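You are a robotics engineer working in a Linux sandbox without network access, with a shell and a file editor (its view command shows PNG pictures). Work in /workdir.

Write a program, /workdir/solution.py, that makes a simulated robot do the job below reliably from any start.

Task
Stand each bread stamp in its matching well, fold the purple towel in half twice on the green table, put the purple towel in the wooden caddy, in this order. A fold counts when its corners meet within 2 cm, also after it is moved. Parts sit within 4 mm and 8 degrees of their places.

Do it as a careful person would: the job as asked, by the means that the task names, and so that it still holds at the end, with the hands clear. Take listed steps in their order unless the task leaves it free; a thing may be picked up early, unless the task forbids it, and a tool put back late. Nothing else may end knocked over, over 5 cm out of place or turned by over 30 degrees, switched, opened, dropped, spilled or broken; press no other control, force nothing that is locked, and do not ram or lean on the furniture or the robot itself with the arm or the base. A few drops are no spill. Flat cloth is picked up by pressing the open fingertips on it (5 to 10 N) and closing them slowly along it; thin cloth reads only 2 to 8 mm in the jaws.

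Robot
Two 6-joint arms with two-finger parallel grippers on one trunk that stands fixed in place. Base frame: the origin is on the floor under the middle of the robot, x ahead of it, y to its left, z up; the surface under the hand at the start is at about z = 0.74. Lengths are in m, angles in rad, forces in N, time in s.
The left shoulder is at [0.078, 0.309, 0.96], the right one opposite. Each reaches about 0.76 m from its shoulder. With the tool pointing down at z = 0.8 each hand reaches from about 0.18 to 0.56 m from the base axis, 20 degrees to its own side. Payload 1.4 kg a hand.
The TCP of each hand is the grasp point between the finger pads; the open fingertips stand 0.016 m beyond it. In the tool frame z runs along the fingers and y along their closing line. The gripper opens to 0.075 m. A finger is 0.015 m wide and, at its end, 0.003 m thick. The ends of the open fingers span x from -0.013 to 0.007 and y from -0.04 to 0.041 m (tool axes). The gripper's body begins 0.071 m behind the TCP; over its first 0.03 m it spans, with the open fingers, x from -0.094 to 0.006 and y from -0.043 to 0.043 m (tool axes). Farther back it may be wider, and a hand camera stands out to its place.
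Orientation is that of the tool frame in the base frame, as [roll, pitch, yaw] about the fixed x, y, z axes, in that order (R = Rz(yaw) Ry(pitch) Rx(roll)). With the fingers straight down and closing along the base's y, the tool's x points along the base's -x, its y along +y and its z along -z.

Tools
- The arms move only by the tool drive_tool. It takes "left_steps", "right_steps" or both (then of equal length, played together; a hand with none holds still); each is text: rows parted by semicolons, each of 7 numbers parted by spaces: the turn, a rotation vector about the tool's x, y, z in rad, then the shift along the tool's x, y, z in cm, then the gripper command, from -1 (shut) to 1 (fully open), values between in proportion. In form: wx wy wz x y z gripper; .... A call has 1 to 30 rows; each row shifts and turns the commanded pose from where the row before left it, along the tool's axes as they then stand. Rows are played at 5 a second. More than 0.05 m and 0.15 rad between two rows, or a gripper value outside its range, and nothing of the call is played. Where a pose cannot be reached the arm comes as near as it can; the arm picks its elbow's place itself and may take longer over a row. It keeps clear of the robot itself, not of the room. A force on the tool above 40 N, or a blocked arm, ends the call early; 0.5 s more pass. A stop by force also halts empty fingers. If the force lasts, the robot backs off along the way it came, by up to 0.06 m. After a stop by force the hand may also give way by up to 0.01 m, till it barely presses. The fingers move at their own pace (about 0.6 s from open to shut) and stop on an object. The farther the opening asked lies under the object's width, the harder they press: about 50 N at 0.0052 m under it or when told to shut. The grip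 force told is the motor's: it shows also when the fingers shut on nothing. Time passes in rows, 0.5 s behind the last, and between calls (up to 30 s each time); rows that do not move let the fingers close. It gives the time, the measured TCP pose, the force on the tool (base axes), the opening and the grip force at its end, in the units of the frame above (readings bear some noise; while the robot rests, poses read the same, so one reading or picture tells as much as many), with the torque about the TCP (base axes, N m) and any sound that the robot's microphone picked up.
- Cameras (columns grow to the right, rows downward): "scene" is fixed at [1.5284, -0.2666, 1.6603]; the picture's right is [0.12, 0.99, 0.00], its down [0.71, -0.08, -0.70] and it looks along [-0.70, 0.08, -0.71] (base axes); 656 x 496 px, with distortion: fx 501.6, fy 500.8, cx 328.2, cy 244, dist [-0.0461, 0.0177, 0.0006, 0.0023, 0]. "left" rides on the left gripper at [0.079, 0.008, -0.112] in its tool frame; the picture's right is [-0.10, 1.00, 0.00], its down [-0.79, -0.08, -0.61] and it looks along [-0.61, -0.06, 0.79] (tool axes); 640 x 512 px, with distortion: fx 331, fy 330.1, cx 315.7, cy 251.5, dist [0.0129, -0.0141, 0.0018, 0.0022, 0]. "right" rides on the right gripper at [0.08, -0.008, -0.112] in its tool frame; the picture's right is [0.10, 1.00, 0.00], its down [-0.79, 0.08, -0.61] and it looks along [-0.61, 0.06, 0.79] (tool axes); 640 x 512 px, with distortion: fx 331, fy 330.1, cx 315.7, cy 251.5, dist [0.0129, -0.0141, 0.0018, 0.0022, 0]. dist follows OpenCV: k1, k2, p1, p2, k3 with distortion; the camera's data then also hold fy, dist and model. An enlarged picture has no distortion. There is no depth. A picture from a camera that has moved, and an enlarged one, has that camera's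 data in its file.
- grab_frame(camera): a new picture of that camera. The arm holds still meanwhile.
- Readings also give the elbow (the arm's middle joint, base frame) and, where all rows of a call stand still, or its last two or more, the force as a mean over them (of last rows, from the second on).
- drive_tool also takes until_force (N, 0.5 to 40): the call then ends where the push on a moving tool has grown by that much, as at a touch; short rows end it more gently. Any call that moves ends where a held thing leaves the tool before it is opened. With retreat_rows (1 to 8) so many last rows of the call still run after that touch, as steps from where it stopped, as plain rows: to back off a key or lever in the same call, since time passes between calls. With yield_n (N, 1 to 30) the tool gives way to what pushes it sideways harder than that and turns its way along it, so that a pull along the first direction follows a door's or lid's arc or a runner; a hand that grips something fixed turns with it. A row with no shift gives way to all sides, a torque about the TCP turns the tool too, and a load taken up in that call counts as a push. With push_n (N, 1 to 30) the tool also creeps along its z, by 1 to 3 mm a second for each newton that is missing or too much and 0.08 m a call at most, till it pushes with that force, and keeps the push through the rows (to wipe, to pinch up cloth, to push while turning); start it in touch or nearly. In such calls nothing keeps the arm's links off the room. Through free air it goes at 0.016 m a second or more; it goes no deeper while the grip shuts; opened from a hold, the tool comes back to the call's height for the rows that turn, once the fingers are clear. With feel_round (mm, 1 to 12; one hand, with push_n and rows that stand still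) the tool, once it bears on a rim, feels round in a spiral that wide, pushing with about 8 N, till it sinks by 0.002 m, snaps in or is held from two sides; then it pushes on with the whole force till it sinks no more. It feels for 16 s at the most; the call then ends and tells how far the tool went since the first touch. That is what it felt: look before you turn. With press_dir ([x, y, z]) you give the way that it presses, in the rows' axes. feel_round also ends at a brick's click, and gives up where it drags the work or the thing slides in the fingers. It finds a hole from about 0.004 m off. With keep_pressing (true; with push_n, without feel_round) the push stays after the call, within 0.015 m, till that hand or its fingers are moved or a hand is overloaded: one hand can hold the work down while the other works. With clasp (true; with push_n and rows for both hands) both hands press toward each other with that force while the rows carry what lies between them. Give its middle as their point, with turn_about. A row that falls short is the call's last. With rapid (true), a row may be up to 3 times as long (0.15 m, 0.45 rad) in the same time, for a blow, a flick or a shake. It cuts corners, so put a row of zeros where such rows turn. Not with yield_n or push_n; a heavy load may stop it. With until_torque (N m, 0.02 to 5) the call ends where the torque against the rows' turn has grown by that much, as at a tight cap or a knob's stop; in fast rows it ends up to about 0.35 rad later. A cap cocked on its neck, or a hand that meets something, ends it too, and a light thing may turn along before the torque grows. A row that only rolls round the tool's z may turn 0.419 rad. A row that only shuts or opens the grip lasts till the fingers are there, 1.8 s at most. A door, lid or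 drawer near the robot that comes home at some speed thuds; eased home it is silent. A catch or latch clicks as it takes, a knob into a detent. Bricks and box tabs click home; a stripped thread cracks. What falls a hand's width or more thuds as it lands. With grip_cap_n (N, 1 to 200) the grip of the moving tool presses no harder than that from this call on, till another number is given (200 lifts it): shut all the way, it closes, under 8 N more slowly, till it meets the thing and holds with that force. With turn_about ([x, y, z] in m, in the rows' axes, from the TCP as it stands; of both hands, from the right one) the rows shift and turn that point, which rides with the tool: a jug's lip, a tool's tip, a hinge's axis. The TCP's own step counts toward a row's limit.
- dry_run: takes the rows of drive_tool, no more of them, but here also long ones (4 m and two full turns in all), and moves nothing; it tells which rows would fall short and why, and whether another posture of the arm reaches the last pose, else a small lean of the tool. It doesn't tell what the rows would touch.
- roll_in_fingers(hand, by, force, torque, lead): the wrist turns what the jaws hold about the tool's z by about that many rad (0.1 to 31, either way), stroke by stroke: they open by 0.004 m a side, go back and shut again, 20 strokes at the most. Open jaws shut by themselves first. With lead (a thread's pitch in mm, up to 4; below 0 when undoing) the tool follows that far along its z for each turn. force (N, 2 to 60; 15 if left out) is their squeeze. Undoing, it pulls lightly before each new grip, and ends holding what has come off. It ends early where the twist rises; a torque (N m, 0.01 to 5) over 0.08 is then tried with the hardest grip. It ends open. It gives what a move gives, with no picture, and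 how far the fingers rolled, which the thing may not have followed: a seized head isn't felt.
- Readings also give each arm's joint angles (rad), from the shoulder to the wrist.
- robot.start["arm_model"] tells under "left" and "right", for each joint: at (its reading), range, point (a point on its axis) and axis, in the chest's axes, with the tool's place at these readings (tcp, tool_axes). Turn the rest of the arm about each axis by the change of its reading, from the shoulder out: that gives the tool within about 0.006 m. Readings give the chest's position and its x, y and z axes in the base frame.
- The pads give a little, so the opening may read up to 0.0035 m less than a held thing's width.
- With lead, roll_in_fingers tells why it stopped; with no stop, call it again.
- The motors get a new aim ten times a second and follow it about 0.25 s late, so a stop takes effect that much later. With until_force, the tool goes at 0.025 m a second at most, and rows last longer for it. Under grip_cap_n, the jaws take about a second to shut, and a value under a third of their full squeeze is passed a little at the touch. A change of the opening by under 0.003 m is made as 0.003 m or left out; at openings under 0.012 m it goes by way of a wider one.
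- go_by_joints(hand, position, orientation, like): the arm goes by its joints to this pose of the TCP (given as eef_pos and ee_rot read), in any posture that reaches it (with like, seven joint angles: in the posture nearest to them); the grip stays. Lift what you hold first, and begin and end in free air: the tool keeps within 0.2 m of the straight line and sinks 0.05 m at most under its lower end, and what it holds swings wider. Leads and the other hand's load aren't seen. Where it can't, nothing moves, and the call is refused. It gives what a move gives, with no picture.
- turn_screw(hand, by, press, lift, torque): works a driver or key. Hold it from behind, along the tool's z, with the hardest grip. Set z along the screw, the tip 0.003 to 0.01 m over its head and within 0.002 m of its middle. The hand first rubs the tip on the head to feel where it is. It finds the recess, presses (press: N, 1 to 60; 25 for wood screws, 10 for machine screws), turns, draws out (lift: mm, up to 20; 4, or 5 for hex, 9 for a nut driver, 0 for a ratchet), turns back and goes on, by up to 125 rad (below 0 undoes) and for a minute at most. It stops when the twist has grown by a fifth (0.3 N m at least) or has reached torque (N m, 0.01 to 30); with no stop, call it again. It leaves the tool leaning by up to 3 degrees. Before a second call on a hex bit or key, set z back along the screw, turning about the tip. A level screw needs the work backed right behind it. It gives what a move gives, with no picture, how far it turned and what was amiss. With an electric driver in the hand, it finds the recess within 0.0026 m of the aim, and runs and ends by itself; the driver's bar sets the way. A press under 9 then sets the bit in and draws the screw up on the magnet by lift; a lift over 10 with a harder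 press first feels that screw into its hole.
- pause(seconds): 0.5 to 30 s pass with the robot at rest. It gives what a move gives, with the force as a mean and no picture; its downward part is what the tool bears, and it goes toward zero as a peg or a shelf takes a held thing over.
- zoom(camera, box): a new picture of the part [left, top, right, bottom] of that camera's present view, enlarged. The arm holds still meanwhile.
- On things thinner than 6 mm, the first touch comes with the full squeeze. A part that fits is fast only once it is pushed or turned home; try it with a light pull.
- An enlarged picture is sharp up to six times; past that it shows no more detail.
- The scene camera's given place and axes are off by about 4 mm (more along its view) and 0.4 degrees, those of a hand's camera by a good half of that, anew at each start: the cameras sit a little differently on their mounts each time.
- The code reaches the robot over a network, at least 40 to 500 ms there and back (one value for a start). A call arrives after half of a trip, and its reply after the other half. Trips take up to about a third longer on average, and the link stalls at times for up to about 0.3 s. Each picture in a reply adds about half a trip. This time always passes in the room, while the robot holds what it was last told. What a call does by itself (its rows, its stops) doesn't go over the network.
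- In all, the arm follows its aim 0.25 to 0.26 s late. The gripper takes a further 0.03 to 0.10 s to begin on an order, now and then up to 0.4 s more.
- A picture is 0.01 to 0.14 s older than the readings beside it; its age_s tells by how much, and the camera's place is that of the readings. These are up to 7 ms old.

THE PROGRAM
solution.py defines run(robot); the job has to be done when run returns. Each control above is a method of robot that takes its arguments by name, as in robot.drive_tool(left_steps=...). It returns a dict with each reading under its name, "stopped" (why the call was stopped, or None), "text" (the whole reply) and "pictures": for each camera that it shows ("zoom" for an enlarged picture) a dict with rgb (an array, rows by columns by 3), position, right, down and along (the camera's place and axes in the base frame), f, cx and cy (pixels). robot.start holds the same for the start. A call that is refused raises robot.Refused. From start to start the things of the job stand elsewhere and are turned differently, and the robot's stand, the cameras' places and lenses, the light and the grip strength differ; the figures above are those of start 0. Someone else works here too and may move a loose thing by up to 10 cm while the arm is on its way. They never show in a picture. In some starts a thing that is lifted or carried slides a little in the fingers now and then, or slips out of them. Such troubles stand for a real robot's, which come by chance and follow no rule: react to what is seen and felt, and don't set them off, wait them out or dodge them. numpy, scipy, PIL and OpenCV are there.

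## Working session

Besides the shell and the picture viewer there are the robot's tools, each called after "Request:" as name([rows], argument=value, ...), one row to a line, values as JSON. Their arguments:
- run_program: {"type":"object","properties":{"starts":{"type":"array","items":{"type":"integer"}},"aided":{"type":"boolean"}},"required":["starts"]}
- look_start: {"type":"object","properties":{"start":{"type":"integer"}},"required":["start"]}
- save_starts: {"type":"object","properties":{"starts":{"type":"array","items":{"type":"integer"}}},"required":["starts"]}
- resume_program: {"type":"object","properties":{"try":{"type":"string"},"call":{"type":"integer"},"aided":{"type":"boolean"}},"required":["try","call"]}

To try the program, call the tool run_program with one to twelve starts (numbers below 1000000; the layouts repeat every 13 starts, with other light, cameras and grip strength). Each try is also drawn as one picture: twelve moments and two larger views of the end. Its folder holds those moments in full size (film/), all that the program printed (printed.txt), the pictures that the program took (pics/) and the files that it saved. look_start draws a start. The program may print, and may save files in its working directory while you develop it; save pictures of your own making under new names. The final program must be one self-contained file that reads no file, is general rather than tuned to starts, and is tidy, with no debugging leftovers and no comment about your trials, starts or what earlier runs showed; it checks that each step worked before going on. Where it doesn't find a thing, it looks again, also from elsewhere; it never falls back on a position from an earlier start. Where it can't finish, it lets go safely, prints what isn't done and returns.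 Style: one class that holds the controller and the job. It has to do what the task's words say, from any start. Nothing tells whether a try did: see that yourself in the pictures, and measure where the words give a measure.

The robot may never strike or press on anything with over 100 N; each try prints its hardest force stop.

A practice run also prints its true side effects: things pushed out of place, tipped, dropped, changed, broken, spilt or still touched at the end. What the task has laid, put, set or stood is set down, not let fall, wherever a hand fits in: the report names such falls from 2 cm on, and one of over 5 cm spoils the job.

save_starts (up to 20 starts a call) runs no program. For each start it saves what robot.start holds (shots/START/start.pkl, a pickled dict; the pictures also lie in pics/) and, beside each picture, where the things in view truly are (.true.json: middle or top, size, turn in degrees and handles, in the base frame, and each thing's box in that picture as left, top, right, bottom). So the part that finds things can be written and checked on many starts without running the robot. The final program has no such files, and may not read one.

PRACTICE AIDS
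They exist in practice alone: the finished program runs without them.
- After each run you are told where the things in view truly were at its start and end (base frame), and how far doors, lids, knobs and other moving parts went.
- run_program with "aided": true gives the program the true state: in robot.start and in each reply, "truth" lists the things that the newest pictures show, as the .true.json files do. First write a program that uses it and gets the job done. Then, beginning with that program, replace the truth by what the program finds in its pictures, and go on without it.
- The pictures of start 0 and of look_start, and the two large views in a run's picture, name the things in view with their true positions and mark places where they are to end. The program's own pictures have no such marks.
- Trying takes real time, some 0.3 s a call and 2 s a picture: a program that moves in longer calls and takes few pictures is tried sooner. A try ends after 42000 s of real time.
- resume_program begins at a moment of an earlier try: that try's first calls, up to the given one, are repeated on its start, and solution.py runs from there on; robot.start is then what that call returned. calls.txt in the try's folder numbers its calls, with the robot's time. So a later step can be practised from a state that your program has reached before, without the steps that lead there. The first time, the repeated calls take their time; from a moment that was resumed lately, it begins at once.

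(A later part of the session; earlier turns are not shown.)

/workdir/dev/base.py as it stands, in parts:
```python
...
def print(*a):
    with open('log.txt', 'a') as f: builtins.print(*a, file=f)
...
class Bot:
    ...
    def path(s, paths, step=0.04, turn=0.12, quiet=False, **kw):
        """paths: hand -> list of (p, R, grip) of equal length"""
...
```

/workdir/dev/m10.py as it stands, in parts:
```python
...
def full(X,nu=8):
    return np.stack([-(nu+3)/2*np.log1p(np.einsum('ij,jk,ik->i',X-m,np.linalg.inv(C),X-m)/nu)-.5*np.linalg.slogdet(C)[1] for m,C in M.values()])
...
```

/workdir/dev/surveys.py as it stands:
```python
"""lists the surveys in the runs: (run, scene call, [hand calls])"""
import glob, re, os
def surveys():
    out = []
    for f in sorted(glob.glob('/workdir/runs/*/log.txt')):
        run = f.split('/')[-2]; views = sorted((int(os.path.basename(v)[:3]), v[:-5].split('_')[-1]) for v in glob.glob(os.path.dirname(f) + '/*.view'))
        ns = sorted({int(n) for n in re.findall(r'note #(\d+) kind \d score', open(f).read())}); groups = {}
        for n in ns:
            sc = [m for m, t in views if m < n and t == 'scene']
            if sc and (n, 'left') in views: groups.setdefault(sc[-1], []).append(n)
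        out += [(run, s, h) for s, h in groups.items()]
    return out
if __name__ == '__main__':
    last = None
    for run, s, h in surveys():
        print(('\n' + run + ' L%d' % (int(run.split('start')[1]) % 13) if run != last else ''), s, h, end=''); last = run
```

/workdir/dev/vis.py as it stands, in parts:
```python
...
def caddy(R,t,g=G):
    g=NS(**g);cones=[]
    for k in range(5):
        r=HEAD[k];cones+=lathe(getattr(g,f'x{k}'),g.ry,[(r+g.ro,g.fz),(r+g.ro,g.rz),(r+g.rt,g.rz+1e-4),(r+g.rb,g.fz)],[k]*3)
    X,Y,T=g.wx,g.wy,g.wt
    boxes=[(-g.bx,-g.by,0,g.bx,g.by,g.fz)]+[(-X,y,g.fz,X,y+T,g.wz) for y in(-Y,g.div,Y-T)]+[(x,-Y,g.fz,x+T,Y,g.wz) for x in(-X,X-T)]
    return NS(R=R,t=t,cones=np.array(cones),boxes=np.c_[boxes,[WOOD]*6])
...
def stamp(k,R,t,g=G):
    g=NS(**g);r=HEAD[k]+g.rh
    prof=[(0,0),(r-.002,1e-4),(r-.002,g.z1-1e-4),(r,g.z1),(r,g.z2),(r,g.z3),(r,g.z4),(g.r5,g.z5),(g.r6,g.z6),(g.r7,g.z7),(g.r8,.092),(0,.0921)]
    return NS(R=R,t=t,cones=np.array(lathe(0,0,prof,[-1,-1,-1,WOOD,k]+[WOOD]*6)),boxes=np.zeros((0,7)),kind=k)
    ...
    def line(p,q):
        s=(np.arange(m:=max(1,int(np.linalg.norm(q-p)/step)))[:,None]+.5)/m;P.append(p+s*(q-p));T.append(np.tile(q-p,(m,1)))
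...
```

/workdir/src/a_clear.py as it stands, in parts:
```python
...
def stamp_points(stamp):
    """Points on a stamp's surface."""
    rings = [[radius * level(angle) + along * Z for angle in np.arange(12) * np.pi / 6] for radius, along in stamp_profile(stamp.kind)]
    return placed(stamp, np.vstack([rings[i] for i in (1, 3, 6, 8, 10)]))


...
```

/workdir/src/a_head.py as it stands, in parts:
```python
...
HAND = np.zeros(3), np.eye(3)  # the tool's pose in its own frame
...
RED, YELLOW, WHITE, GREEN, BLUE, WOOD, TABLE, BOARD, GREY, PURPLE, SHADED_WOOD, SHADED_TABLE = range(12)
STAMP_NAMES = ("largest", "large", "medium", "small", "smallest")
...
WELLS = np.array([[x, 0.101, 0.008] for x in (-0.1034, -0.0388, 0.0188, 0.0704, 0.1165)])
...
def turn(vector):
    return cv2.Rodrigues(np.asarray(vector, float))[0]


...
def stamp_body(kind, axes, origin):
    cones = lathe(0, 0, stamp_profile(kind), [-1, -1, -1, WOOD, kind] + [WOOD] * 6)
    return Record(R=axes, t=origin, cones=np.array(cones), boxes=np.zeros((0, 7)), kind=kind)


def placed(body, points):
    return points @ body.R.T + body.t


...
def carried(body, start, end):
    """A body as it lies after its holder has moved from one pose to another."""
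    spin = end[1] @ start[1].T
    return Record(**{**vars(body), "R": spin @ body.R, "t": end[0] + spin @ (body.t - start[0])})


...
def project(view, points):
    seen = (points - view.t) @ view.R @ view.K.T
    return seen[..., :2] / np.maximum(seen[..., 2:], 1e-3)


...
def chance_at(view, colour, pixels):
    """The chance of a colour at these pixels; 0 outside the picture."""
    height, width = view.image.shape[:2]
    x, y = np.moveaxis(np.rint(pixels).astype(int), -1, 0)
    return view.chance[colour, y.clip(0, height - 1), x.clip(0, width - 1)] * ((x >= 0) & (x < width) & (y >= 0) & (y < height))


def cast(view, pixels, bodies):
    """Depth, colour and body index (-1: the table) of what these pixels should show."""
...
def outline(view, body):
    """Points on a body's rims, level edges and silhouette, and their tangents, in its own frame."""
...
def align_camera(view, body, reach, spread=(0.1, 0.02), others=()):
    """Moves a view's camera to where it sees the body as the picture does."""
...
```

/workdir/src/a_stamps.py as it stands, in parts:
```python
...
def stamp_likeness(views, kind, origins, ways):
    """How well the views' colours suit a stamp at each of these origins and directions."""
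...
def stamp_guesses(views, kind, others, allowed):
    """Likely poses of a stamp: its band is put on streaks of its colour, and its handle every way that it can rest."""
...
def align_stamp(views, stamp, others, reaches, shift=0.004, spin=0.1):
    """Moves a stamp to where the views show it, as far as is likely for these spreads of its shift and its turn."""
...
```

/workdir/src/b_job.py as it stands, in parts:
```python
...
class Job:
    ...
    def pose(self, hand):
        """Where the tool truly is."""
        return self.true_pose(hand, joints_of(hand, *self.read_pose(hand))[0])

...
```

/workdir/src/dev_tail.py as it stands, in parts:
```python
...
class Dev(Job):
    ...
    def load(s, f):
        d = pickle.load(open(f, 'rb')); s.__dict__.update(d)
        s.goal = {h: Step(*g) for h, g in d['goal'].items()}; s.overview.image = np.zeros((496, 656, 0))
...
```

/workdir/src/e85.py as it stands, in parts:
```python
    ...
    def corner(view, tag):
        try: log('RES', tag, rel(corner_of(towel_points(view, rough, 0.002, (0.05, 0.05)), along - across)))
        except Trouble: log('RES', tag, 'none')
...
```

View /workdir/v/a.png

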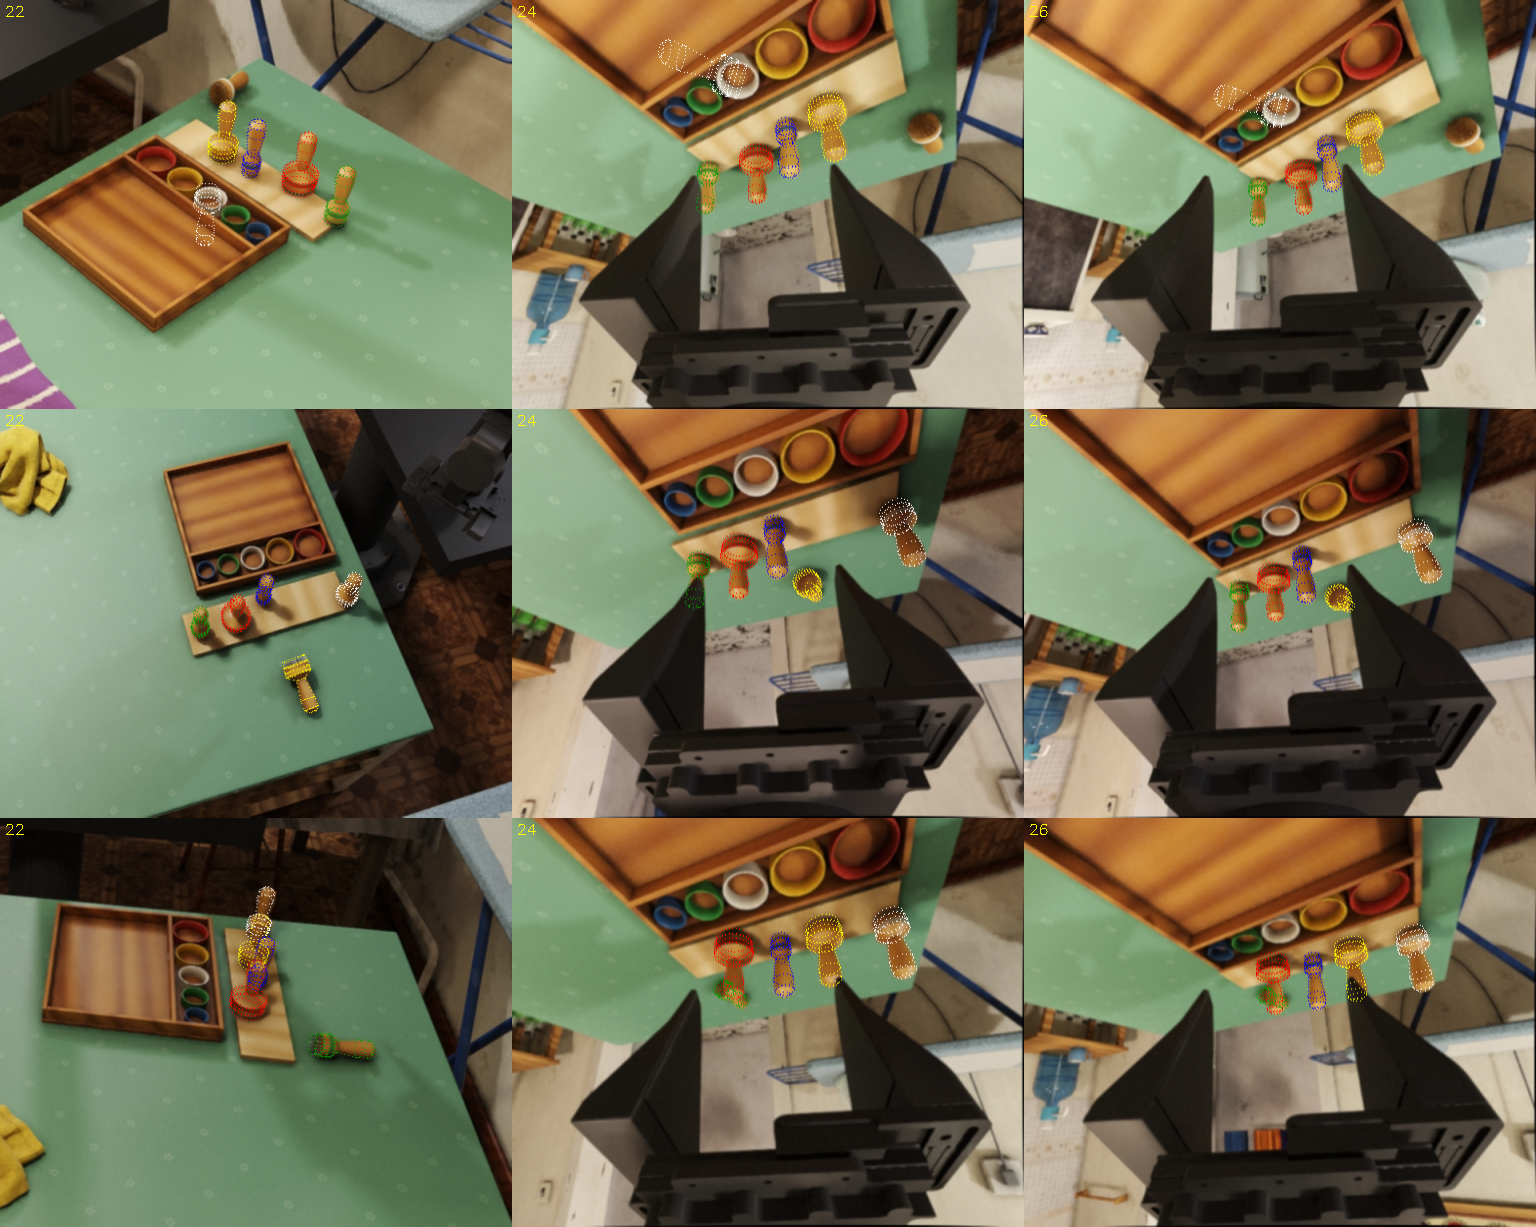

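```bash
cd /workdir; ls shots/0 shots/0/pics; python - <<'EOF'
import json,glob
for f in sorted(glob.glob('/workdir/shots/0/pics/*scene*true.json')):
    d=json.load(open(f)); d=d if isinstance(d,list) else d['things']
    for t in d:
        if 'stamp' in t['name']: print({k:v for k,v in t.items() if k not in('box',)})
EOF
python - <<'EOF'
import json,glob
for n in range(13):
    got={}
    for m in (n,n+13,100+(n-100)%13):
      for f in sorted(glob.glob('/workdir/shots/%d/pics/*true.json'%m)):
        d=json.load(open(f)); d=d if isinstance(d,list) else d['things']
        for t in d:
            if 'bread stamp' in t['name'] and 'centre' in t: got.setdefault(t['name'].split()[0],(t['centre'][:2],t.get('tilt')))
    print(n,[(k,v) for k,v in got.items() if v[1] and v[1]>3], len(got))
EOF
```

```text
shots/0:
pics
start.pkl

shots/0/pics:
000_left.json
000_left.png
000_left.true.json
000_right.json
000_right.png
000_right.true.json
000_scene.json
000_scene.png
000_scene.true.json
{'name': 'smallest bread stamp', 'centre': [0.487, 0.3, 0.796], 'size': [0.028, 0.028, 0.092], 'yaw': 90.0, 'tilt': 0, 'foot_top_z': [0.75, 0.842]}
{'name': 'small bread stamp', 'centre': [0.647, 0.314, 0.796], 'size': [0.034, 0.034, 0.092], 'yaw': 8.0, 'tilt': 0, 'foot_top_z': [0.75, 0.842]}
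{'name': 'medium bread stamp', 'centre': [0.314, 0.441, 0.757], 'size': [0.04, 0.04, 0.092], 'yaw': -160.0, 'tilt': 97, 'foot_top_z': [0.724, 0.79]}
{'name': 'large bread stamp', 'centre': [0.426, 0.3, 0.796], 'size': [0.047, 0.047, 0.092], 'yaw': 90.0, 'tilt': 0, 'foot_top_z': [0.75, 0.842]}
{'name': 'largest bread stamp', 'centre': [0.559, 0.333, 0.796], 'size': [0.054, 0.054, 0.092], 'yaw': -11.0, 'tilt': 0, 'foot_top_z': [0.75, 0.842]}
{'name': 'stamp board', 'centre': [0.49, 0.3, 0.745], 'size': [0.08, 0.32, 0.01], 'yaw': 90.0, 'tilt': 0, 'foot_top_z': [0.74, 0.75]}
0 [('medium', ([0.314, 0.441], 97))] 5
1 [('small', ([0.645, 0.518], 94))] 5
2 [('large', ([0.475, 0.545], 100))] 5
3 [] 5
4 [] 5
5 [('small', ([0.774, 0.491], 94))] 5
6 [('small', ([0.73, 0.277], 94)), ('medium', ([0.34, 0.487], 97)), ('largest', ([0.586, 0.412], 17))] 5
7 [('small', ([0.663, 0.519], 94))] 5
8 [] 5
9 [('smallest', ([0.471, 0.505], 91))] 5
10 [('smallest', ([0.746, 0.449], 91)), ('medium', ([0.367, 0.536], 97)), ('largest', ([0.589, 0.459], 22))] 5
11 [('small', ([0.66, 0.511], 94))] 5
12 [('small', ([0.657, 0.445], 94)), ('medium', ([0.348, 0.49], 97))] 5
```

```bash
cd /workdir; cat > dev/sv1.py <<'EOF'
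"""candidates of all surveys with their features"""
import sys, json, time; sys.path.insert(0, '/workdir/dev')
from views import *
from surveys import surveys
def layout_truth(n):
    got = {}
    for m in (n, n + 13, 100 + (n - 100) % 13):
        for f in sorted(glob.glob('/workdir/shots/%d/pics/*true.json' % m)):
            d = json.load(open(f)); d = d if isinstance(d, list) else d['things']
            for t in d:
                if 'centre' in t: got.setdefault(t['name'], t)
    return got
def novelty(view, stamp, others):
    rim = project(view, stamp_points(stamp))
    pixels = np.array(list(product(*np.linspace(rim.min(0), rim.max(0), 24).T)))
    _, colour, owner = cast(view, pixels, [stamp, *others])
    pixels, colour = pixels[owner == 0], colour[owner == 0]
    if not len(pixels): return np.zeros(4)
    behind = cast(view, pixels, others)[1]
    gain = chance_at(view, np.where(colour < 0, WOOD, colour), pixels) - chance_at(view, behind, pixels)
    band = colour == stamp.kind
    return np.array([gain[~band].sum() / max(1, (~band).sum()), gain[band].sum() / max(3, band.sum()), (~band).sum(), band.sum()])
def setup(run, s, hs):
    d, scene = load(run, s); e = load(run, hs[0])[0]; caddy, board = e['caddy'], e['board']; views = [scene]
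    seated = [stamp_body(k, np.eye(3), placed(caddy, WELLS[k])) for k, st in d['stamps'].items() if np.linalg.norm(st.t - placed(d['caddy'], WELLS[k])) < 0.008]
    for h in hs:
        v = load(run, h)[1]; R, t = v.R, v.t; fit = align_camera(v, caddy, 12, (0.015, 0.003), seated)
        if fit.share < 0.4 or fit.count < 100: v.R, v.t = R, t
        views.append(v)
    return Record(views=views, caddy=caddy, board=board, corner=d['corner'], seated=[s.kind for s in seated], truth=load(run, hs[-1])[0]['truth'])
if __name__ == '__main__':
    out = []
    for run, s, hs in surveys():
        w = setup(run, s, hs); caddy = w.caddy; middle = placed(caddy, np.array([0.04, 0.17, 0.03]))
        on_table = lambda p: (p[:, 0] > w.corner[0] - 0.02) & (abs(p - middle) < [0.38, 0.4, 1]).all(1)
        T = w.truth if w.truth else layout_truth(int(run.split('start')[1]) % 13) if s < 30 and '07' not in run else {}
        off = (caddy.t - T['wooden caddy']['centre']) * [1, 1, 0] if 'wooden caddy' in T else 0
        for count in range(2, len(w.views) + 1):
            views, known = w.views[:count], []
            for kind in (RED, BLUE, GREEN, WHITE, YELLOW):
                others = [caddy, w.board, *known]; home = stamp_body(kind, np.eye(3), placed(caddy, WELLS[kind])); cands = []
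                for i, st in enumerate([home, *stamp_guesses(views, kind, others, on_table)]):
                    share = align_stamp(views, st, others, (3, 2) if i == 0 else (6, 4, 2)).share
                    like = stamp_likeness(views, kind, st.t[None], st.R[None, :, 2])[0]; t = T.get(STAMP_NAMES[kind] + ' bread stamp')
                    miss = np.linalg.norm(placed(st, 0.046 * Z) - t['centre'] - off) if t and 'centre' in t else np.nan
                    cands.append(dict(run=run, s=s, hs=hs, count=count, kind=kind, home=i == 0, stamp=st, share=share, like=like, miss=miss, was=kind in w.seated, nov=np.array([novelty(v, st, others) for v in views])))
                out += cands
                good = [c for c in cands if (c['miss'] < 0.01 if np.isfinite(c['miss']) else c['share'] * c['like'] > 0.65)]
                if good: known.append(max(good, key=lambda c: c['share'] * c['like'])['stamp'])
        print(run, s, len(out), flush=True)
    pickle.dump(out, open('/workdir/dev/sv1.pkl', 'wb'))
EOF
time python dev/sv1.py | tail -2
```

```text
157_start1013 258 3010
157_start1013 280 3045
real	7m26.969s
user	7m22.904s
sys	0m3.914s
```

```bash
cd /workdir; cat > dev/sv2.py <<'EOF'
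import pickle, numpy as np, sys
import matplotlib; matplotlib.use('Agg')
import matplotlib.pyplot as plt
EOF
python dev/sv2.py 2>&1 | tail -1; cat > dev/sv2.py <<'EOF'
import pickle, numpy as np, sys, cv2
from types import SimpleNamespace
C = pickle.load(open('/workdir/dev/sv1.pkl', 'rb'))
def plot(pts, xr, yr, title):
    im = np.full((420, 500, 3), 255, np.uint8)
    f = lambda x, y: (int(30 + 460 * np.clip((x - xr[0]) / (xr[1] - xr[0]), 0, 1)), int(400 - 380 * np.clip((y - yr[0]) / (yr[1] - yr[0]), 0, 1)))
    for x in np.arange(xr[0], xr[1] + .01, .2): cv2.line(im, f(x, yr[0]), f(x, yr[1]), (225,) * 3); cv2.putText(im, '%.1f' % x, (f(x, 0)[0] - 10, 415), 0, .33, (0, 0, 0))
    for y in np.arange(yr[0], yr[1] + .01, .2): cv2.line(im, f(xr[0], y), f(xr[1], y), (225,) * 3); cv2.putText(im, '%.1f' % y, (0, f(0, y)[1]), 0, .33, (0, 0, 0))
    for x, y, c in pts: cv2.circle(im, f(x, y), 2, c, -1)
    cv2.putText(im, title, (40, 14), 0, .45, (0, 0, 0)); return im
def col(c): return (170, 170, 170) if not np.isfinite(c['miss']) else (0, 160, 0) if c['miss'] < 0.006 else (0, 170, 255) if c['miss'] < 0.025 else (0, 0, 255)
for c in C:
    n = c['nov']; c['wood'] = (n[:, 0] * n[:, 2]).sum() / max(1, n[:, 2].sum()); c['band'] = (n[:, 1] * n[:, 3]).sum() / max(5, n[:, 3].sum()); c['old'] = c['share'] * c['like'] * 2 / c['count']
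if __name__ == '__main__':
    C.sort(key=lambda c: -col(c)[2] if col(c)[0] == 0 else -999); rows = []
    for home in (0, 1):
        S = [c for c in C if c['home'] == home]
        rows.append(np.hstack([plot([(c['wood'], c['band'], col(c)) for c in S], (-.6, 1), (-.6, 1), 'wood / band'), plot([(c['old'], c['band'], col(c)) for c in S], (0, 1.6), (-.6, 1), 'old / band'), plot([(c['share'], c['band'] + c['wood'], col(c)) for c in S], (0, 1), (-.6, 2), 'share / band+wood')]))
    cv2.imwrite('/workdir/v/a.png', np.vstack(rows))
EOF
python dev/sv2.py
```

```text
ModuleNotFoundError: No module named 'matplotlib'
```

View /workdir/v/a.png

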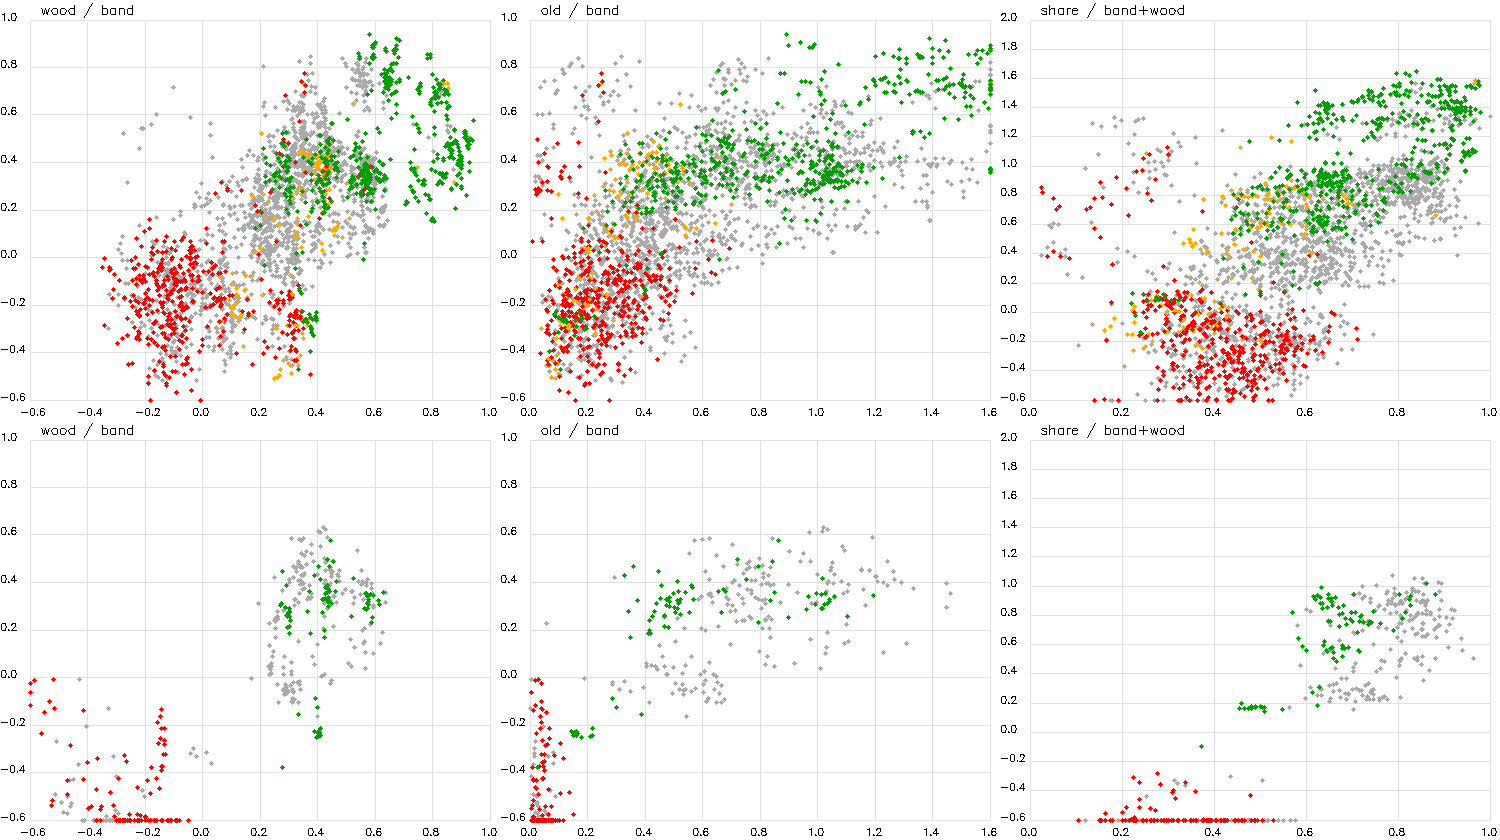

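```bash
cd /workdir; cat > dev/sv3.py <<'EOF'
from sv2 import *
from itertools import groupby
G = {}
for c in C: G.setdefault((c['run'], c['s'], c['count'], c['kind']), []).append(c)
F = dict(old=lambda c: c['old'], A=lambda c: c['old'] * np.clip(2 * c['wood'] + c['band'], 0, 1), B=lambda c: c['share'] * (2 * c['wood'] + c['band']), Cc=lambda c: c['old'] * max(0, c['wood'] + .5 * c['band']), D=lambda c: c['old'] * np.clip(4 * c['wood'], 0, 1), E=lambda c: np.sqrt(c['old']) * (c['wood'] + .5 * c['band']))
for name, f in F.items():
    true, false, wrongtop = [], [], []
    for k, g in G.items():
        g = [c for c in g if np.isfinite(c['miss'])]
        if not g: continue
        t = [f(c) for c in g if c['miss'] < 0.008]; w = [f(c) for c in g if c['miss'] > 0.03]
        if t: true.append(max(t))
        if w: false.append(max(w))
        top = max(g, key=f)
        if top['miss'] > 0.008: wrongtop.append((k[0][-9:], k[1], k[2], k[3], round(top['miss'], 3), round(f(top), 2)))
    print(name, 'true low', np.sort(true)[:14].round(2), 'med', np.median(true).round(2), '\n   false high', np.sort(false)[::-1][:12].round(2), '\n   ', wrongtop)
EOF
cd dev; python sv3.py
```

```text
old true low [0.03 0.14 0.15 0.16 0.16 0.16 0.17 0.18 0.18 0.18 0.2  0.21 0.22 0.22] med 0.8 
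   false high [0.69 0.65 0.63 0.63 0.62 0.58 0.57 0.52 0.51 0.49 0.49 0.48] 
    [('3_start10', 21, 2, 2, np.float64(0.3), np.float64(0.52)), ('73_start5', 84, 2, 0, np.float64(0.025), np.float64(0.21)), ('73_start5', 106, 2, 0, np.float64(0.025), np.float64(0.16)), ('73_start5', 113, 2, 0, np.float64(0.026), np.float64(0.18)), ('73_start5', 120, 2, 0, np.float64(0.026), np.float64(0.19)), ('75_start5', 62, 2, 0, np.float64(0.042), np.float64(0.14)), ('6_start13', 97, 2, 3, np.float64(0.058), np.float64(0.37)), ('6_start13', 195, 2, 3, np.float64(0.009), np.float64(0.35)), ('start1003', 21, 2, 0, np.float64(0.21), np.float64(0.4)), ('start1003', 21, 2, 4, np.float64(0.121), np.float64(0.42)), ('start1003', 21, 2, 3, np.float64(0.147), np.float64(0.58)), ('start1005', 21, 2, 4, np.float64(0.191), np.float64(0.44)), ('start1001', 22, 2, 2, np.float64(0.026), np.float64(0.26)), ('start1001', 22, 3, 2, np.float64(0.343), np.float64(0.44)), ('start1003', 22, 2, 0, np.float64(0.193), np.float64(0.41)), ('start1003', 22, 2, 4, np.float64(0.133), np.float64(0.4)), ('start1003', 22, 2, 3, np.float64(0.154), np.float64(0.44)), ('start1003', 22, 3, 3, np.float64(0.141), np.float64(0.45)), ('start1012', 22, 2, 4, np.float64(0.156), np.float64(0.48)), ('start1013', 22, 2, 0, np.float64(0.218), np.float64(0.47))]
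A true low [0.   0.08 0.09 0.09 0.09 0.09 0.09 0.09 0.1  0.1  0.1  0.12 0.12 0.12] med 0.8 
   false high [0.25 0.19 0.18 0.17 0.14 0.11 0.11 0.1  0.07 0.06 0.06 0.06] 
    [('3_start10', 21, 2, 2, np.float64(0.124), np.float64(0.06)), ('75_start5', 62, 2, 0, np.float64(0.042), np.float64(0.05)), ('6_start13', 195, 2, 3, np.float64(0.009), np.float64(0.35)), ('start1003', 21, 2, 0, np.float64(0.219), np.float64(0.0)), ('start1003', 21, 2, 4, np.float64(0.124), np.float64(0.0)), ('start1003', 21, 2, 3, np.float64(0.136), np.float64(0.0)), ('start1005', 21, 2, 4, np.float64(0.147), np.float64(0.0)), ('start1001', 22, 2, 2, np.float64(0.026), np.float64(0.26)), ('start1001', 22, 3, 2, np.float64(0.041), np.float64(0.18)), ('start1003', 22, 2, 0, np.float64(0.218), np.float64(0.0)), ('start1003', 22, 2, 4, np.float64(0.125), np.float64(0.0)), ('start1003', 22, 2, 3, np.float64(0.136), np.float64(0.0)), ('start1003', 22, 3, 3, np.float64(0.136), np.float64(0.0)), ('start1012', 22, 2, 4, np.float64(0.149), np.float64(0.0)), ('start1013', 22, 2, 0, np.float64(0.242), np.float64(0.0))]
B true low [0.07 0.26 0.26 0.27 0.27 0.28 0.28 0.28 0.28 0.28 0.29 0.29 0.3  0.3 ] med 1.19 
   false high [0.44 0.42 0.36 0.32 0.31 0.28 0.28 0.2  0.17 0.17 0.17 0.15] 
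    [('3_start10', 21, 2, 2, np.float64(0.124), np.float64(0.36)), ('75_start5', 62, 2, 0, np.float64(0.026), np.float64(0.12)), ('start1003', 21, 2, 0, np.float64(0.221), np.float64(-0.08)), ('start1003', 21, 2, 4, np.float64(0.163), np.float64(-0.09)), ('start1003', 21, 2, 3, np.float64(0.156), np.float64(-0.05)), ('start1005', 21, 2, 4, np.float64(0.189), np.float64(-0.03)), ('start1001', 22, 2, 2, np.float64(0.037), np.float64(0.44)), ('start1001', 22, 3, 2, np.float64(0.041), np.float64(0.31)), ('start1003', 22, 2, 0, np.float64(0.206), np.float64(-0.05)), ('start1003', 22, 2, 4, np.float64(0.12), np.float64(-0.1)), ('start1003', 22, 2, 3, np.float64(0.142), np.float64(-0.06)), ('start1003', 22, 3, 3, np.float64(0.154), np.float64(-0.05)), ('start1012', 22, 2, 4, np.float64(0.19), np.float64(-0.15)), ('start1013', 22, 2, 0, np.float64(0.218), np.float64(-0.2))]
Cc true low [0.   0.04 0.04 0.04 0.04 0.05 0.05 0.05 0.05 0.05 0.05 0.06 0.06 0.06] med 0.77 
   false high [0.18 0.12 0.11 0.11 0.1  0.07 0.06 0.05 0.05 0.03 0.03 0.03] 
    [('3_start10', 21, 2, 2, np.float64(0.124), np.float64(0.05)), ('75_start5', 62, 2, 0, np.float64(0.042), np.float64(0.02)), ('start1003', 21, 2, 0, np.float64(0.219), np.float64(0.0)), ('start1003', 21, 2, 4, np.float64(0.124), np.float64(0.0)), ('start1003', 21, 2, 3, np.float64(0.136), np.float64(0.0)), ('start1005', 21, 2, 4, np.float64(0.147), np.float64(0.0)), ('start1001', 22, 2, 2, np.float64(0.037), np.float64(0.18)), ('start1001', 22, 3, 2, np.float64(0.041), np.float64(0.12)), ('start1003', 22, 2, 0, np.float64(0.218), np.float64(0.0)), ('start1003', 22, 2, 4, np.float64(0.125), np.float64(0.0)), ('start1003', 22, 2, 3, np.float64(0.136), np.float64(0.0)), ('start1003', 22, 3, 3, np.float64(0.136), np.float64(0.0)), ('start1012',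 22, 2, 4, np.float64(0.149), np.float64(0.0)), ('start1013', 22, 2, 0, np.float64(0.242), np.float64(0.0))]
D true low [0.03 0.14 0.15 0.16 0.16 0.16 0.17 0.18 0.18 0.18 0.2  0.21 0.22 0.22] med 0.8 
   false high [0.25 0.19 0.19 0.18 0.17 0.17 0.16 0.16 0.15 0.15 0.14 0.14] 
    [('3_start10', 21, 2, 2, np.float64(0.124), np.float64(0.06)), ('73_start5', 84, 2, 0, np.float64(0.025), np.float64(0.21)), ('73_start5', 106, 2, 0, np.float64(0.025), np.float64(0.16)), ('73_start5', 113, 2, 0, np.float64(0.026), np.float64(0.18)), ('73_start5', 120, 2, 0, np.float64(0.026), np.float64(0.19)), ('75_start5', 62, 2, 0, np.float64(0.042), np.float64(0.14)), ('6_start13', 195, 2, 3, np.float64(0.009), np.float64(0.35)), ('start1003', 21, 2, 0, np.float64(0.219), np.float64(0.0)), ('start1003', 21, 2, 4, np.float64(0.124), np.float64(0.0)), ('start1003', 21, 2, 3, np.float64(0.136), np.float64(0.0)), ('start1005', 21, 2, 4, np.float64(0.147), np.float64(0.0)), ('start1001', 22, 2, 2, np.float64(0.026), np.float64(0.26)), ('start1001', 22, 3, 2, np.float64(0.041), np.float64(0.18)), ('start1003', 22, 2, 0, np.float64(0.218), np.float64(0.0)), ('start1003', 22, 2, 4, np.float64(0.125), np.float64(0.0)), ('start1003', 22, 2, 3, np.float64(0.136), np.float64(0.0)), ('start1003', 22, 3, 3, np.float64(0.136), np.float64(0.0)), ('start1012', 22, 2, 4, np.float64(0.149), np.float64(0.0)), ('start1013', 22, 2, 0, np.float64(0.242), np.float64(0.0))]
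E true low [0.01 0.1  0.11 0.11 0.11 0.11 0.11 0.12 0.12 0.12 0.12 0.13 0.13 0.13] med 0.79 
   false high [0.37 0.28 0.27 0.26 0.25 0.2  0.19 0.19 0.17 0.1  0.09 0.09] 
    [('3_start10', 21, 2, 2, np.float64(0.124), np.float64(0.19)), ('73_start5', 120, 2, 2, np.float64(0.008), np.float64(0.44)), ('75_start5', 62, 2, 0, np.float64(0.042), np.float64(0.07)), ('start1003', 21, 2, 0, np.float64(0.221), np.float64(-0.06)), ('start1003', 21, 2, 4, np.float64(0.163), np.float64(-0.05)), ('start1003', 21, 2, 3, np.float64(0.156), np.float64(-0.03)), ('start1005', 21, 2, 4, np.float64(0.189), np.float64(-0.01)), ('start1001', 22, 2, 2, np.float64(0.037), np.float64(0.37)), ('start1001', 22, 3, 2, np.float64(0.041), np.float64(0.27)), ('start1003', 22, 2, 0, np.float64(0.206), np.float64(-0.04)), ('start1003', 22, 2, 4, np.float64(0.166), np.float64(-0.06)), ('start1003', 22, 2, 3, np.float64(0.158), np.float64(-0.05)), ('start1003', 22, 3, 3, np.float64(0.154), np.float64(-0.03)), ('start1012', 22, 2, 4, np.float64(0.19), np.float64(-0.08)), ('start1013', 22, 2, 0, np.float64(0.242), np.float64(-0.06))]
```

```bash
cd /workdir; cat > dev/hv.py <<'EOF'
"""python dev/hv.py cols run,n,... : the middle of hand views with the held stamp as it was believed to be"""
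import sys; sys.path.insert(0, '/workdir/dev')
from views import *
def crop(v, stamps, text, box=(170, 190, 470, 440), scale=1.0):
    im = cv2.resize(v.rgb, None, fx=scale, fy=scale, interpolation=cv2.INTER_CUBIC)
    for s, c in stamps:
        for p in project(v, placed(s, outline(v, s)[0])) * scale: cv2.circle(im, (int(p[0]), int(p[1])), 0, c, -1)
    x0, y0, x1, y1 = (int(b * scale) for b in box); im = im[y0:y1, x0:x1].copy(); cv2.putText(im, text, (4, 14), 0, 0.45, (255, 255, 0)); return im
def sheet(tiles, cols):
    while len(tiles) % cols: tiles.append(tiles[0] * 0)
    cv2.imwrite('/workdir/v/a.png', np.vstack([np.hstack(tiles[i:i + cols]) for i in range(0, len(tiles), cols)])[..., ::-1])
if __name__ == '__main__':
    tiles = []
    for a in sys.argv[2:]:
        run, *ns = a.split(',')
        for n in ns:
            d, v = load(run, n); tiles.append(crop(v, [(carried(d['held'], HAND, d['pose']), (0, 255, 255))] if d['held'] else [], run[-4:] + ' ' + n, (170, 130, 470, 400)))
    sheet(tiles, int(sys.argv[1]))
EOF
grep -v "^  TEXT" runs/157_start1003/log.txt | awk '/TAKE #9[0-9]/,/#117/' | cut -c1-150 | head -30;  grep -v "^  TEXT" runs/157_start1013/log.txt | awk '/TAKE #(8|9)[0-9]/,/#148 kind 1/' | grep -v "caddy \|routes\|score" | cut -c1-150 | head -60
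```

```text
TAKE #97 1 cost 1.12 0.066 az -57 tilt 40
  note #97 routes 1 lack -0.006
  note #100 seen 0.7264 count 77 shift [-0.0016 -0.0017 -0.0002] way [-0.5345  0.8268 -0.1751]
  note #106 held 0.4852 first 0.3333 count 12
  note #106 routes 5 lack -0.006
  note #108 held 0.5 first 0.5 count 29
  note #108 caddy 0.7173 count 576 values [-0.003   0.0019 -0.0066  0.0016  0.0012 -0.0008]
  note #108 fix [ 0.      0.0034 -0.0119] spin [ 0.0172 -0.0048  0.0078]
  note #111 over [0.     0.0025 0.0058]
  note #113 caddy 0.5809 count 524 values [-0.0047  0.0027 -0.007   0.0014  0.0017 -0.0017]
  note #113 left 0.2989 count 26 values [-0.0006  0.0001  0.      0.0191  0.0192 -0.    ] well [-0.0016  0.001   0.    ]
PRINT Looking again: the large stamp did not stay as it was set.
  note #115 caddy_share 0.7399 moved [ 0.0004 -0.0004  0.    ] shift [0 0] score 0.5364999771118164
  note #117 caddy 0.8234 count 359 values [ 0.0047 -0.0026  0.0009 -0.0005 -0.0003  0.0004]
TAKE #85 3 cost 1.87 0.066 az 58 tilt 49
  note #87 seen 0.9273 count 102 shift [-0.0011 -0.0007  0.0014] way [ 0.2099  0.9747 -0.0766]
  note #94 over [0.0011 0.0004 0.0015]
  note #96 left 0.5897 count 46 values [-0.002  -0.0009 -0.0013  0.0114 -0.0164 -0.2599] well [-0.13    0.2627  0.0111]
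TAKE #96 3 cost 0.67 0.066 az 112 tilt -26
  note #98 seen 0.7769 count 101 shift [-0.0036 -0.0002  0.0004] way [-0.3822  0.921  -0.075 ]
PRINT Looking again: the fingers missed the small stamp.
TAKE #108 3 cost 1.72 0.066 az 111 tilt -23
  note #110 seen 0.7907 count 102 shift [-0.0028  0.0027  0.0013] way [-0.3569  0.931  -0.076 ]
  note #116 held 0.6235 first 0.6235 count 106
PRINT Looking again: a hand was stopped: stopped in row 6 (left hand): the held thing left the tool; the commanded pose is now the measured one.
TAKE #121 3 cost 0.44 0.066 az 98 tilt 43
  note #123 seen 0.869 count 73 shift [-0.0007  0.0026  0.0007] way [ 0.151  -0.9865 -0.0639]
  note #128 held 0.4079 first 0.4079 count 31
  note #130 held 0.4648 first 0.4648 count 33
  note #130 fix [-0.0022 -0.0024 -0.0055] spin [0.0054 0.0916 0.0022]
  note #135 over [ 0.0007 -0.0007  0.0089]
  note #137 held 0.589 first 0.358 count 31
  note #137 fix [ 0.002  -0.0028  0.0058] spin [0.0029 0.0668 0.0033]
  note #142 over [-0.0007  0.0008 -0.0041]
  note #144 left 0.3433 count 23 values [-0.0003 -0.0001  0.0001  0.04    0.0099 -0.0001] well [-0.0008  0.0019  0.0002]
PRINT Looking again: the small stamp did not stay as it was set.
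```

```bash
cd /workdir; python dev/hv.py 5 157_start1003,100,106,108,113,117 157_start1013,123,128,130,137,144 157_start1001,33,35,50,55,58
```

```text
(no output)
```

View /workdir/v/a.png

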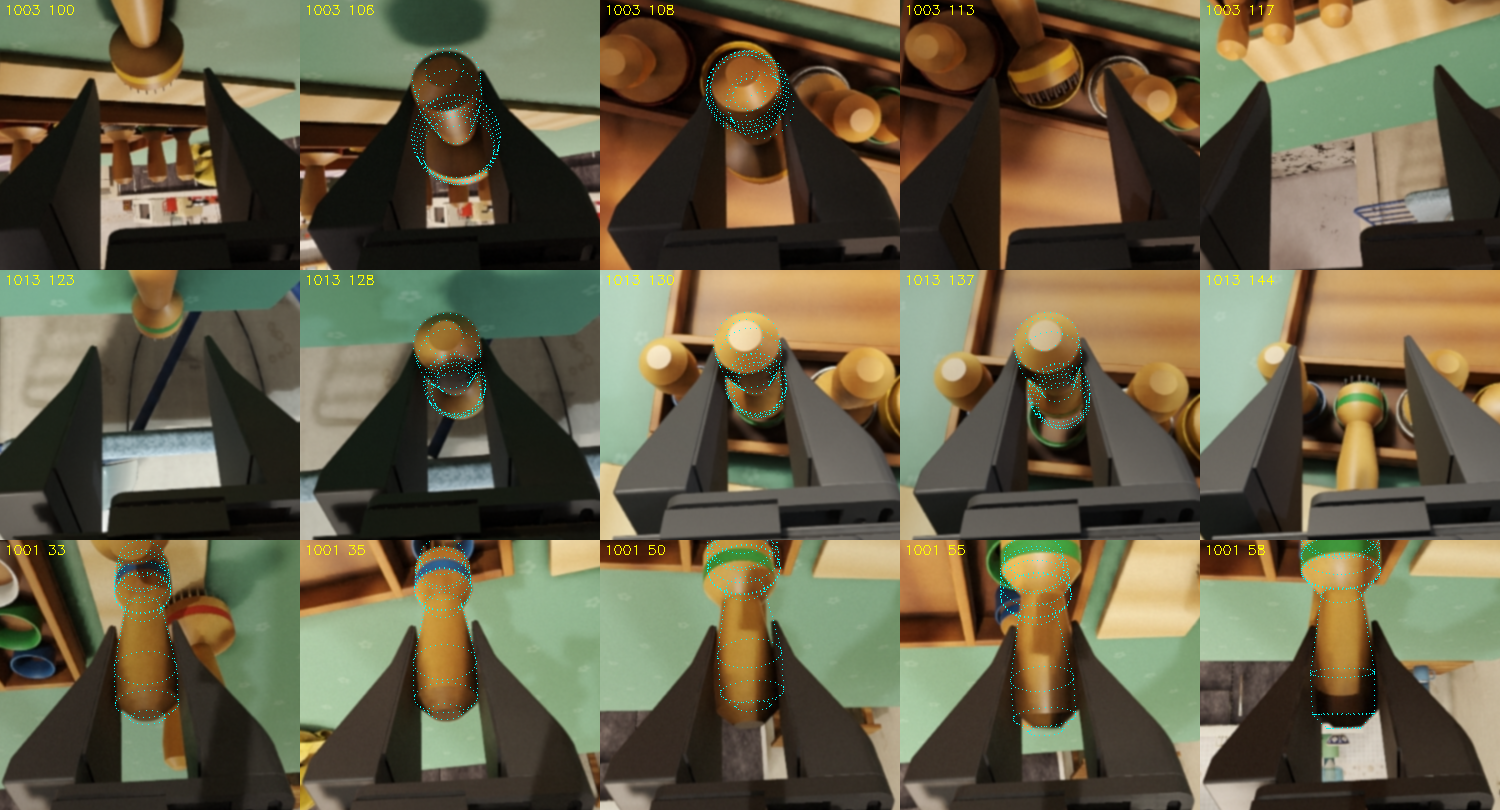

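```bash
cd /workdir; cat > dev/held_list.py <<'EOF'
import sys, glob, pickle, os, re; sys.path.insert(0, '/workdir/dev')
from views import *
def helds():
    out = []
    for f in sorted(glob.glob('/workdir/runs/*/*_left.view')):
        run, n = f.split('/')[-2], int(os.path.basename(f)[:3])
        if int(run[:3]) not in (71, 73, 74, 75, 116, 117, 135, 157) and int(run[:3]) < 159: continue
        d = pickle.load(open(f, 'rb'))
        if d['held'] is not None: out.append((run, n, d['held'].kind, np.degrees(np.arctan2(-d['held'].R[0, 2], -d['held'].R[2, 2]))))
    return out
if __name__ == '__main__':
    H = helds(); pickle.dump(H, open('/workdir/dev/helds.pkl', 'wb')); last = None
    print(len(H))
    for run, n, k, a in H:
        if a < 0 or a > 45: print(('\n' + run if run != last else ''), '%d:k%d:%d' % (n, k, a), end=''); last = run
EOF
python dev/held_list.py; echo; grep -h "PRINT" runs/{071,073,074,075,116,117,135,157}_*/log.txt | grep -i "stamp\|left hand" | cut -c1-110 | sort | uniq -c | sort -rn
```

```text
188

071_start0 110:k2:65 114:k2:64
073_start10 58:k0:46 60:k0:45 72:k2:68 75:k2:68 87:k4:140 88:k4:140 89:k4:140
075_start5 40:k3:68 42:k3:68
116_start13 86:k2:65 89:k2:64
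135_start1003 107:k1:-60 108:k1:-60 126:k1:-54 127:k1:-54 177:k1:-51 178:k1:-51
135_start1006 112:k3:68 114:k3:68
135_start1007 75:k2:65 78:k2:63 102:k3:68 103:k3:67 105:k3:67
157_start1001 173:k2:61 175:k2:61 200:k3:74 202:k3:74 203:k3:104 230:k3:-63 232:k3:-63 233:k3:-84 235:k3:-84 255:k3:71 257:k3:71
157_start1003 106:k1:-60 108:k1:-27
157_start1006 118:k3:68 120:k3:68
157_start1012 102:k3:68 104:k3:68
157_start1013 76:k2:68 78:k2:67 116:k3:71 128:k3:-51 130:k3:-51 137:k3:-57
      9 PRINT Looking again: the left hand can't reach that far.
      9 PRINT Looking again: the large stamp is not where it was.
      5 PRINT Stopped: not every stamp stands in its well.
      4 PRINT Looking again: the fingers missed the small stamp.
      3 PRINT Looking again: the large stamp is not seen in the hand.
      2 PRINT Not done: standing the stamps in their wells, the towel's first fold, the towel's second fold, putting t
      2 PRINT Looking again: there is no way to take the medium stamp.
      2 PRINT Looking again: the small stamp is not where it was.
      2 PRINT Looking again: the small stamp did not stay as it was set.
      2 PRINT Looking again: the fingers missed the medium stamp.
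      1 PRINT Not done: the towel's second fold, putting the towel in the caddy, the last check of the stamps.
      1 PRINT Not done: the towel's first fold, the towel's second fold, putting the towel in the caddy, the last chec
      1 PRINT Looking again: the smallest stamp is not seen in the hand.
      1 PRINT Looking again: the small stamp sits badly in the hand.
      1 PRINT Looking again: the medium stamp is not where it was.
      1 PRINT Looking again: the medium stamp did not stay as it was set.
      1 PRINT Looking again: the large stamp did not stay as it was set.
      1 PRINT Looking again: a hand was stopped: stopped in row 6 (left hand): the held thing left the tool; the comma
      1 PRINT Looking again: a hand was stopped: stopped in row 4 (left hand): the arm was blocked; the commanded pose
```

```bash
cd /workdir; cat > dev/hd1.py <<'EOF'
import sys, time; sys.path.insert(0, '/workdir/dev')
from hv import *
def gain(view, stamp, others):
    rim = project(view, stamp_points(stamp))
    pixels = np.array(list(product(*np.linspace(rim.min(0), rim.max(0), 28).T)))
    _, colour, owner = cast(view, pixels, [stamp, *others])
    pixels, colour = pixels[owner == 0], colour[owner == 0]
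    g = chance_at(view, np.where(colour < 0, WOOD, colour), pixels) - chance_at(view, cast(view, pixels, others)[1], pixels)
    band = colour == stamp.kind
    return g[~band].sum() / max(1, (~band).sum()), g[band].sum() / max(3, band.sum())
out = []
for run, n, k, a in pickle.load(open('/workdir/dev/helds.pkl', 'rb')):
    d, v = load(run, n); pose = d['pose']; others = [d['caddy'], d['board']] + [s for kk, s in d['stamps'].items() if kk != k]; fits = []
    for swing, slide in product((0, 0.2, -0.2, 0.45, -0.45), (0, 0.008, -0.008, 0.017)):
        stamp = carried(d['held'], HAND, (pose[0], pose[1] @ turn(swing * Y))); stamp.t = stamp.t - slide * stamp.R[:, 2]
        g0 = gain(v, stamp, others)
        fit = align_stamp([v], stamp, others, (10, 5, 3, 2), 0.002, 0.1); h = carried(stamp, pose, HAND)
        fits.append(dict(swing=swing, slide=slide, g0=g0, g=gain(v, stamp, others), share=fit.share, count=fit.count, stamp=stamp, held=h))
    t = d['truth'].get(STAMP_NAMES[k] + ' bread stamp') if d['truth'] else None
    out.append(dict(run=run, n=n, k=k, a=a, fits=fits, old=d['held'], true=np.array(t['centre']) + d['off'] if t and 'centre' in t else None))
pickle.dump(out, open('/workdir/dev/hd1.pkl', 'wb'))
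EOF
time python dev/hd1.py
```

```text
real	7m15.851s
user	7m13.947s
sys	0m1.807s
```

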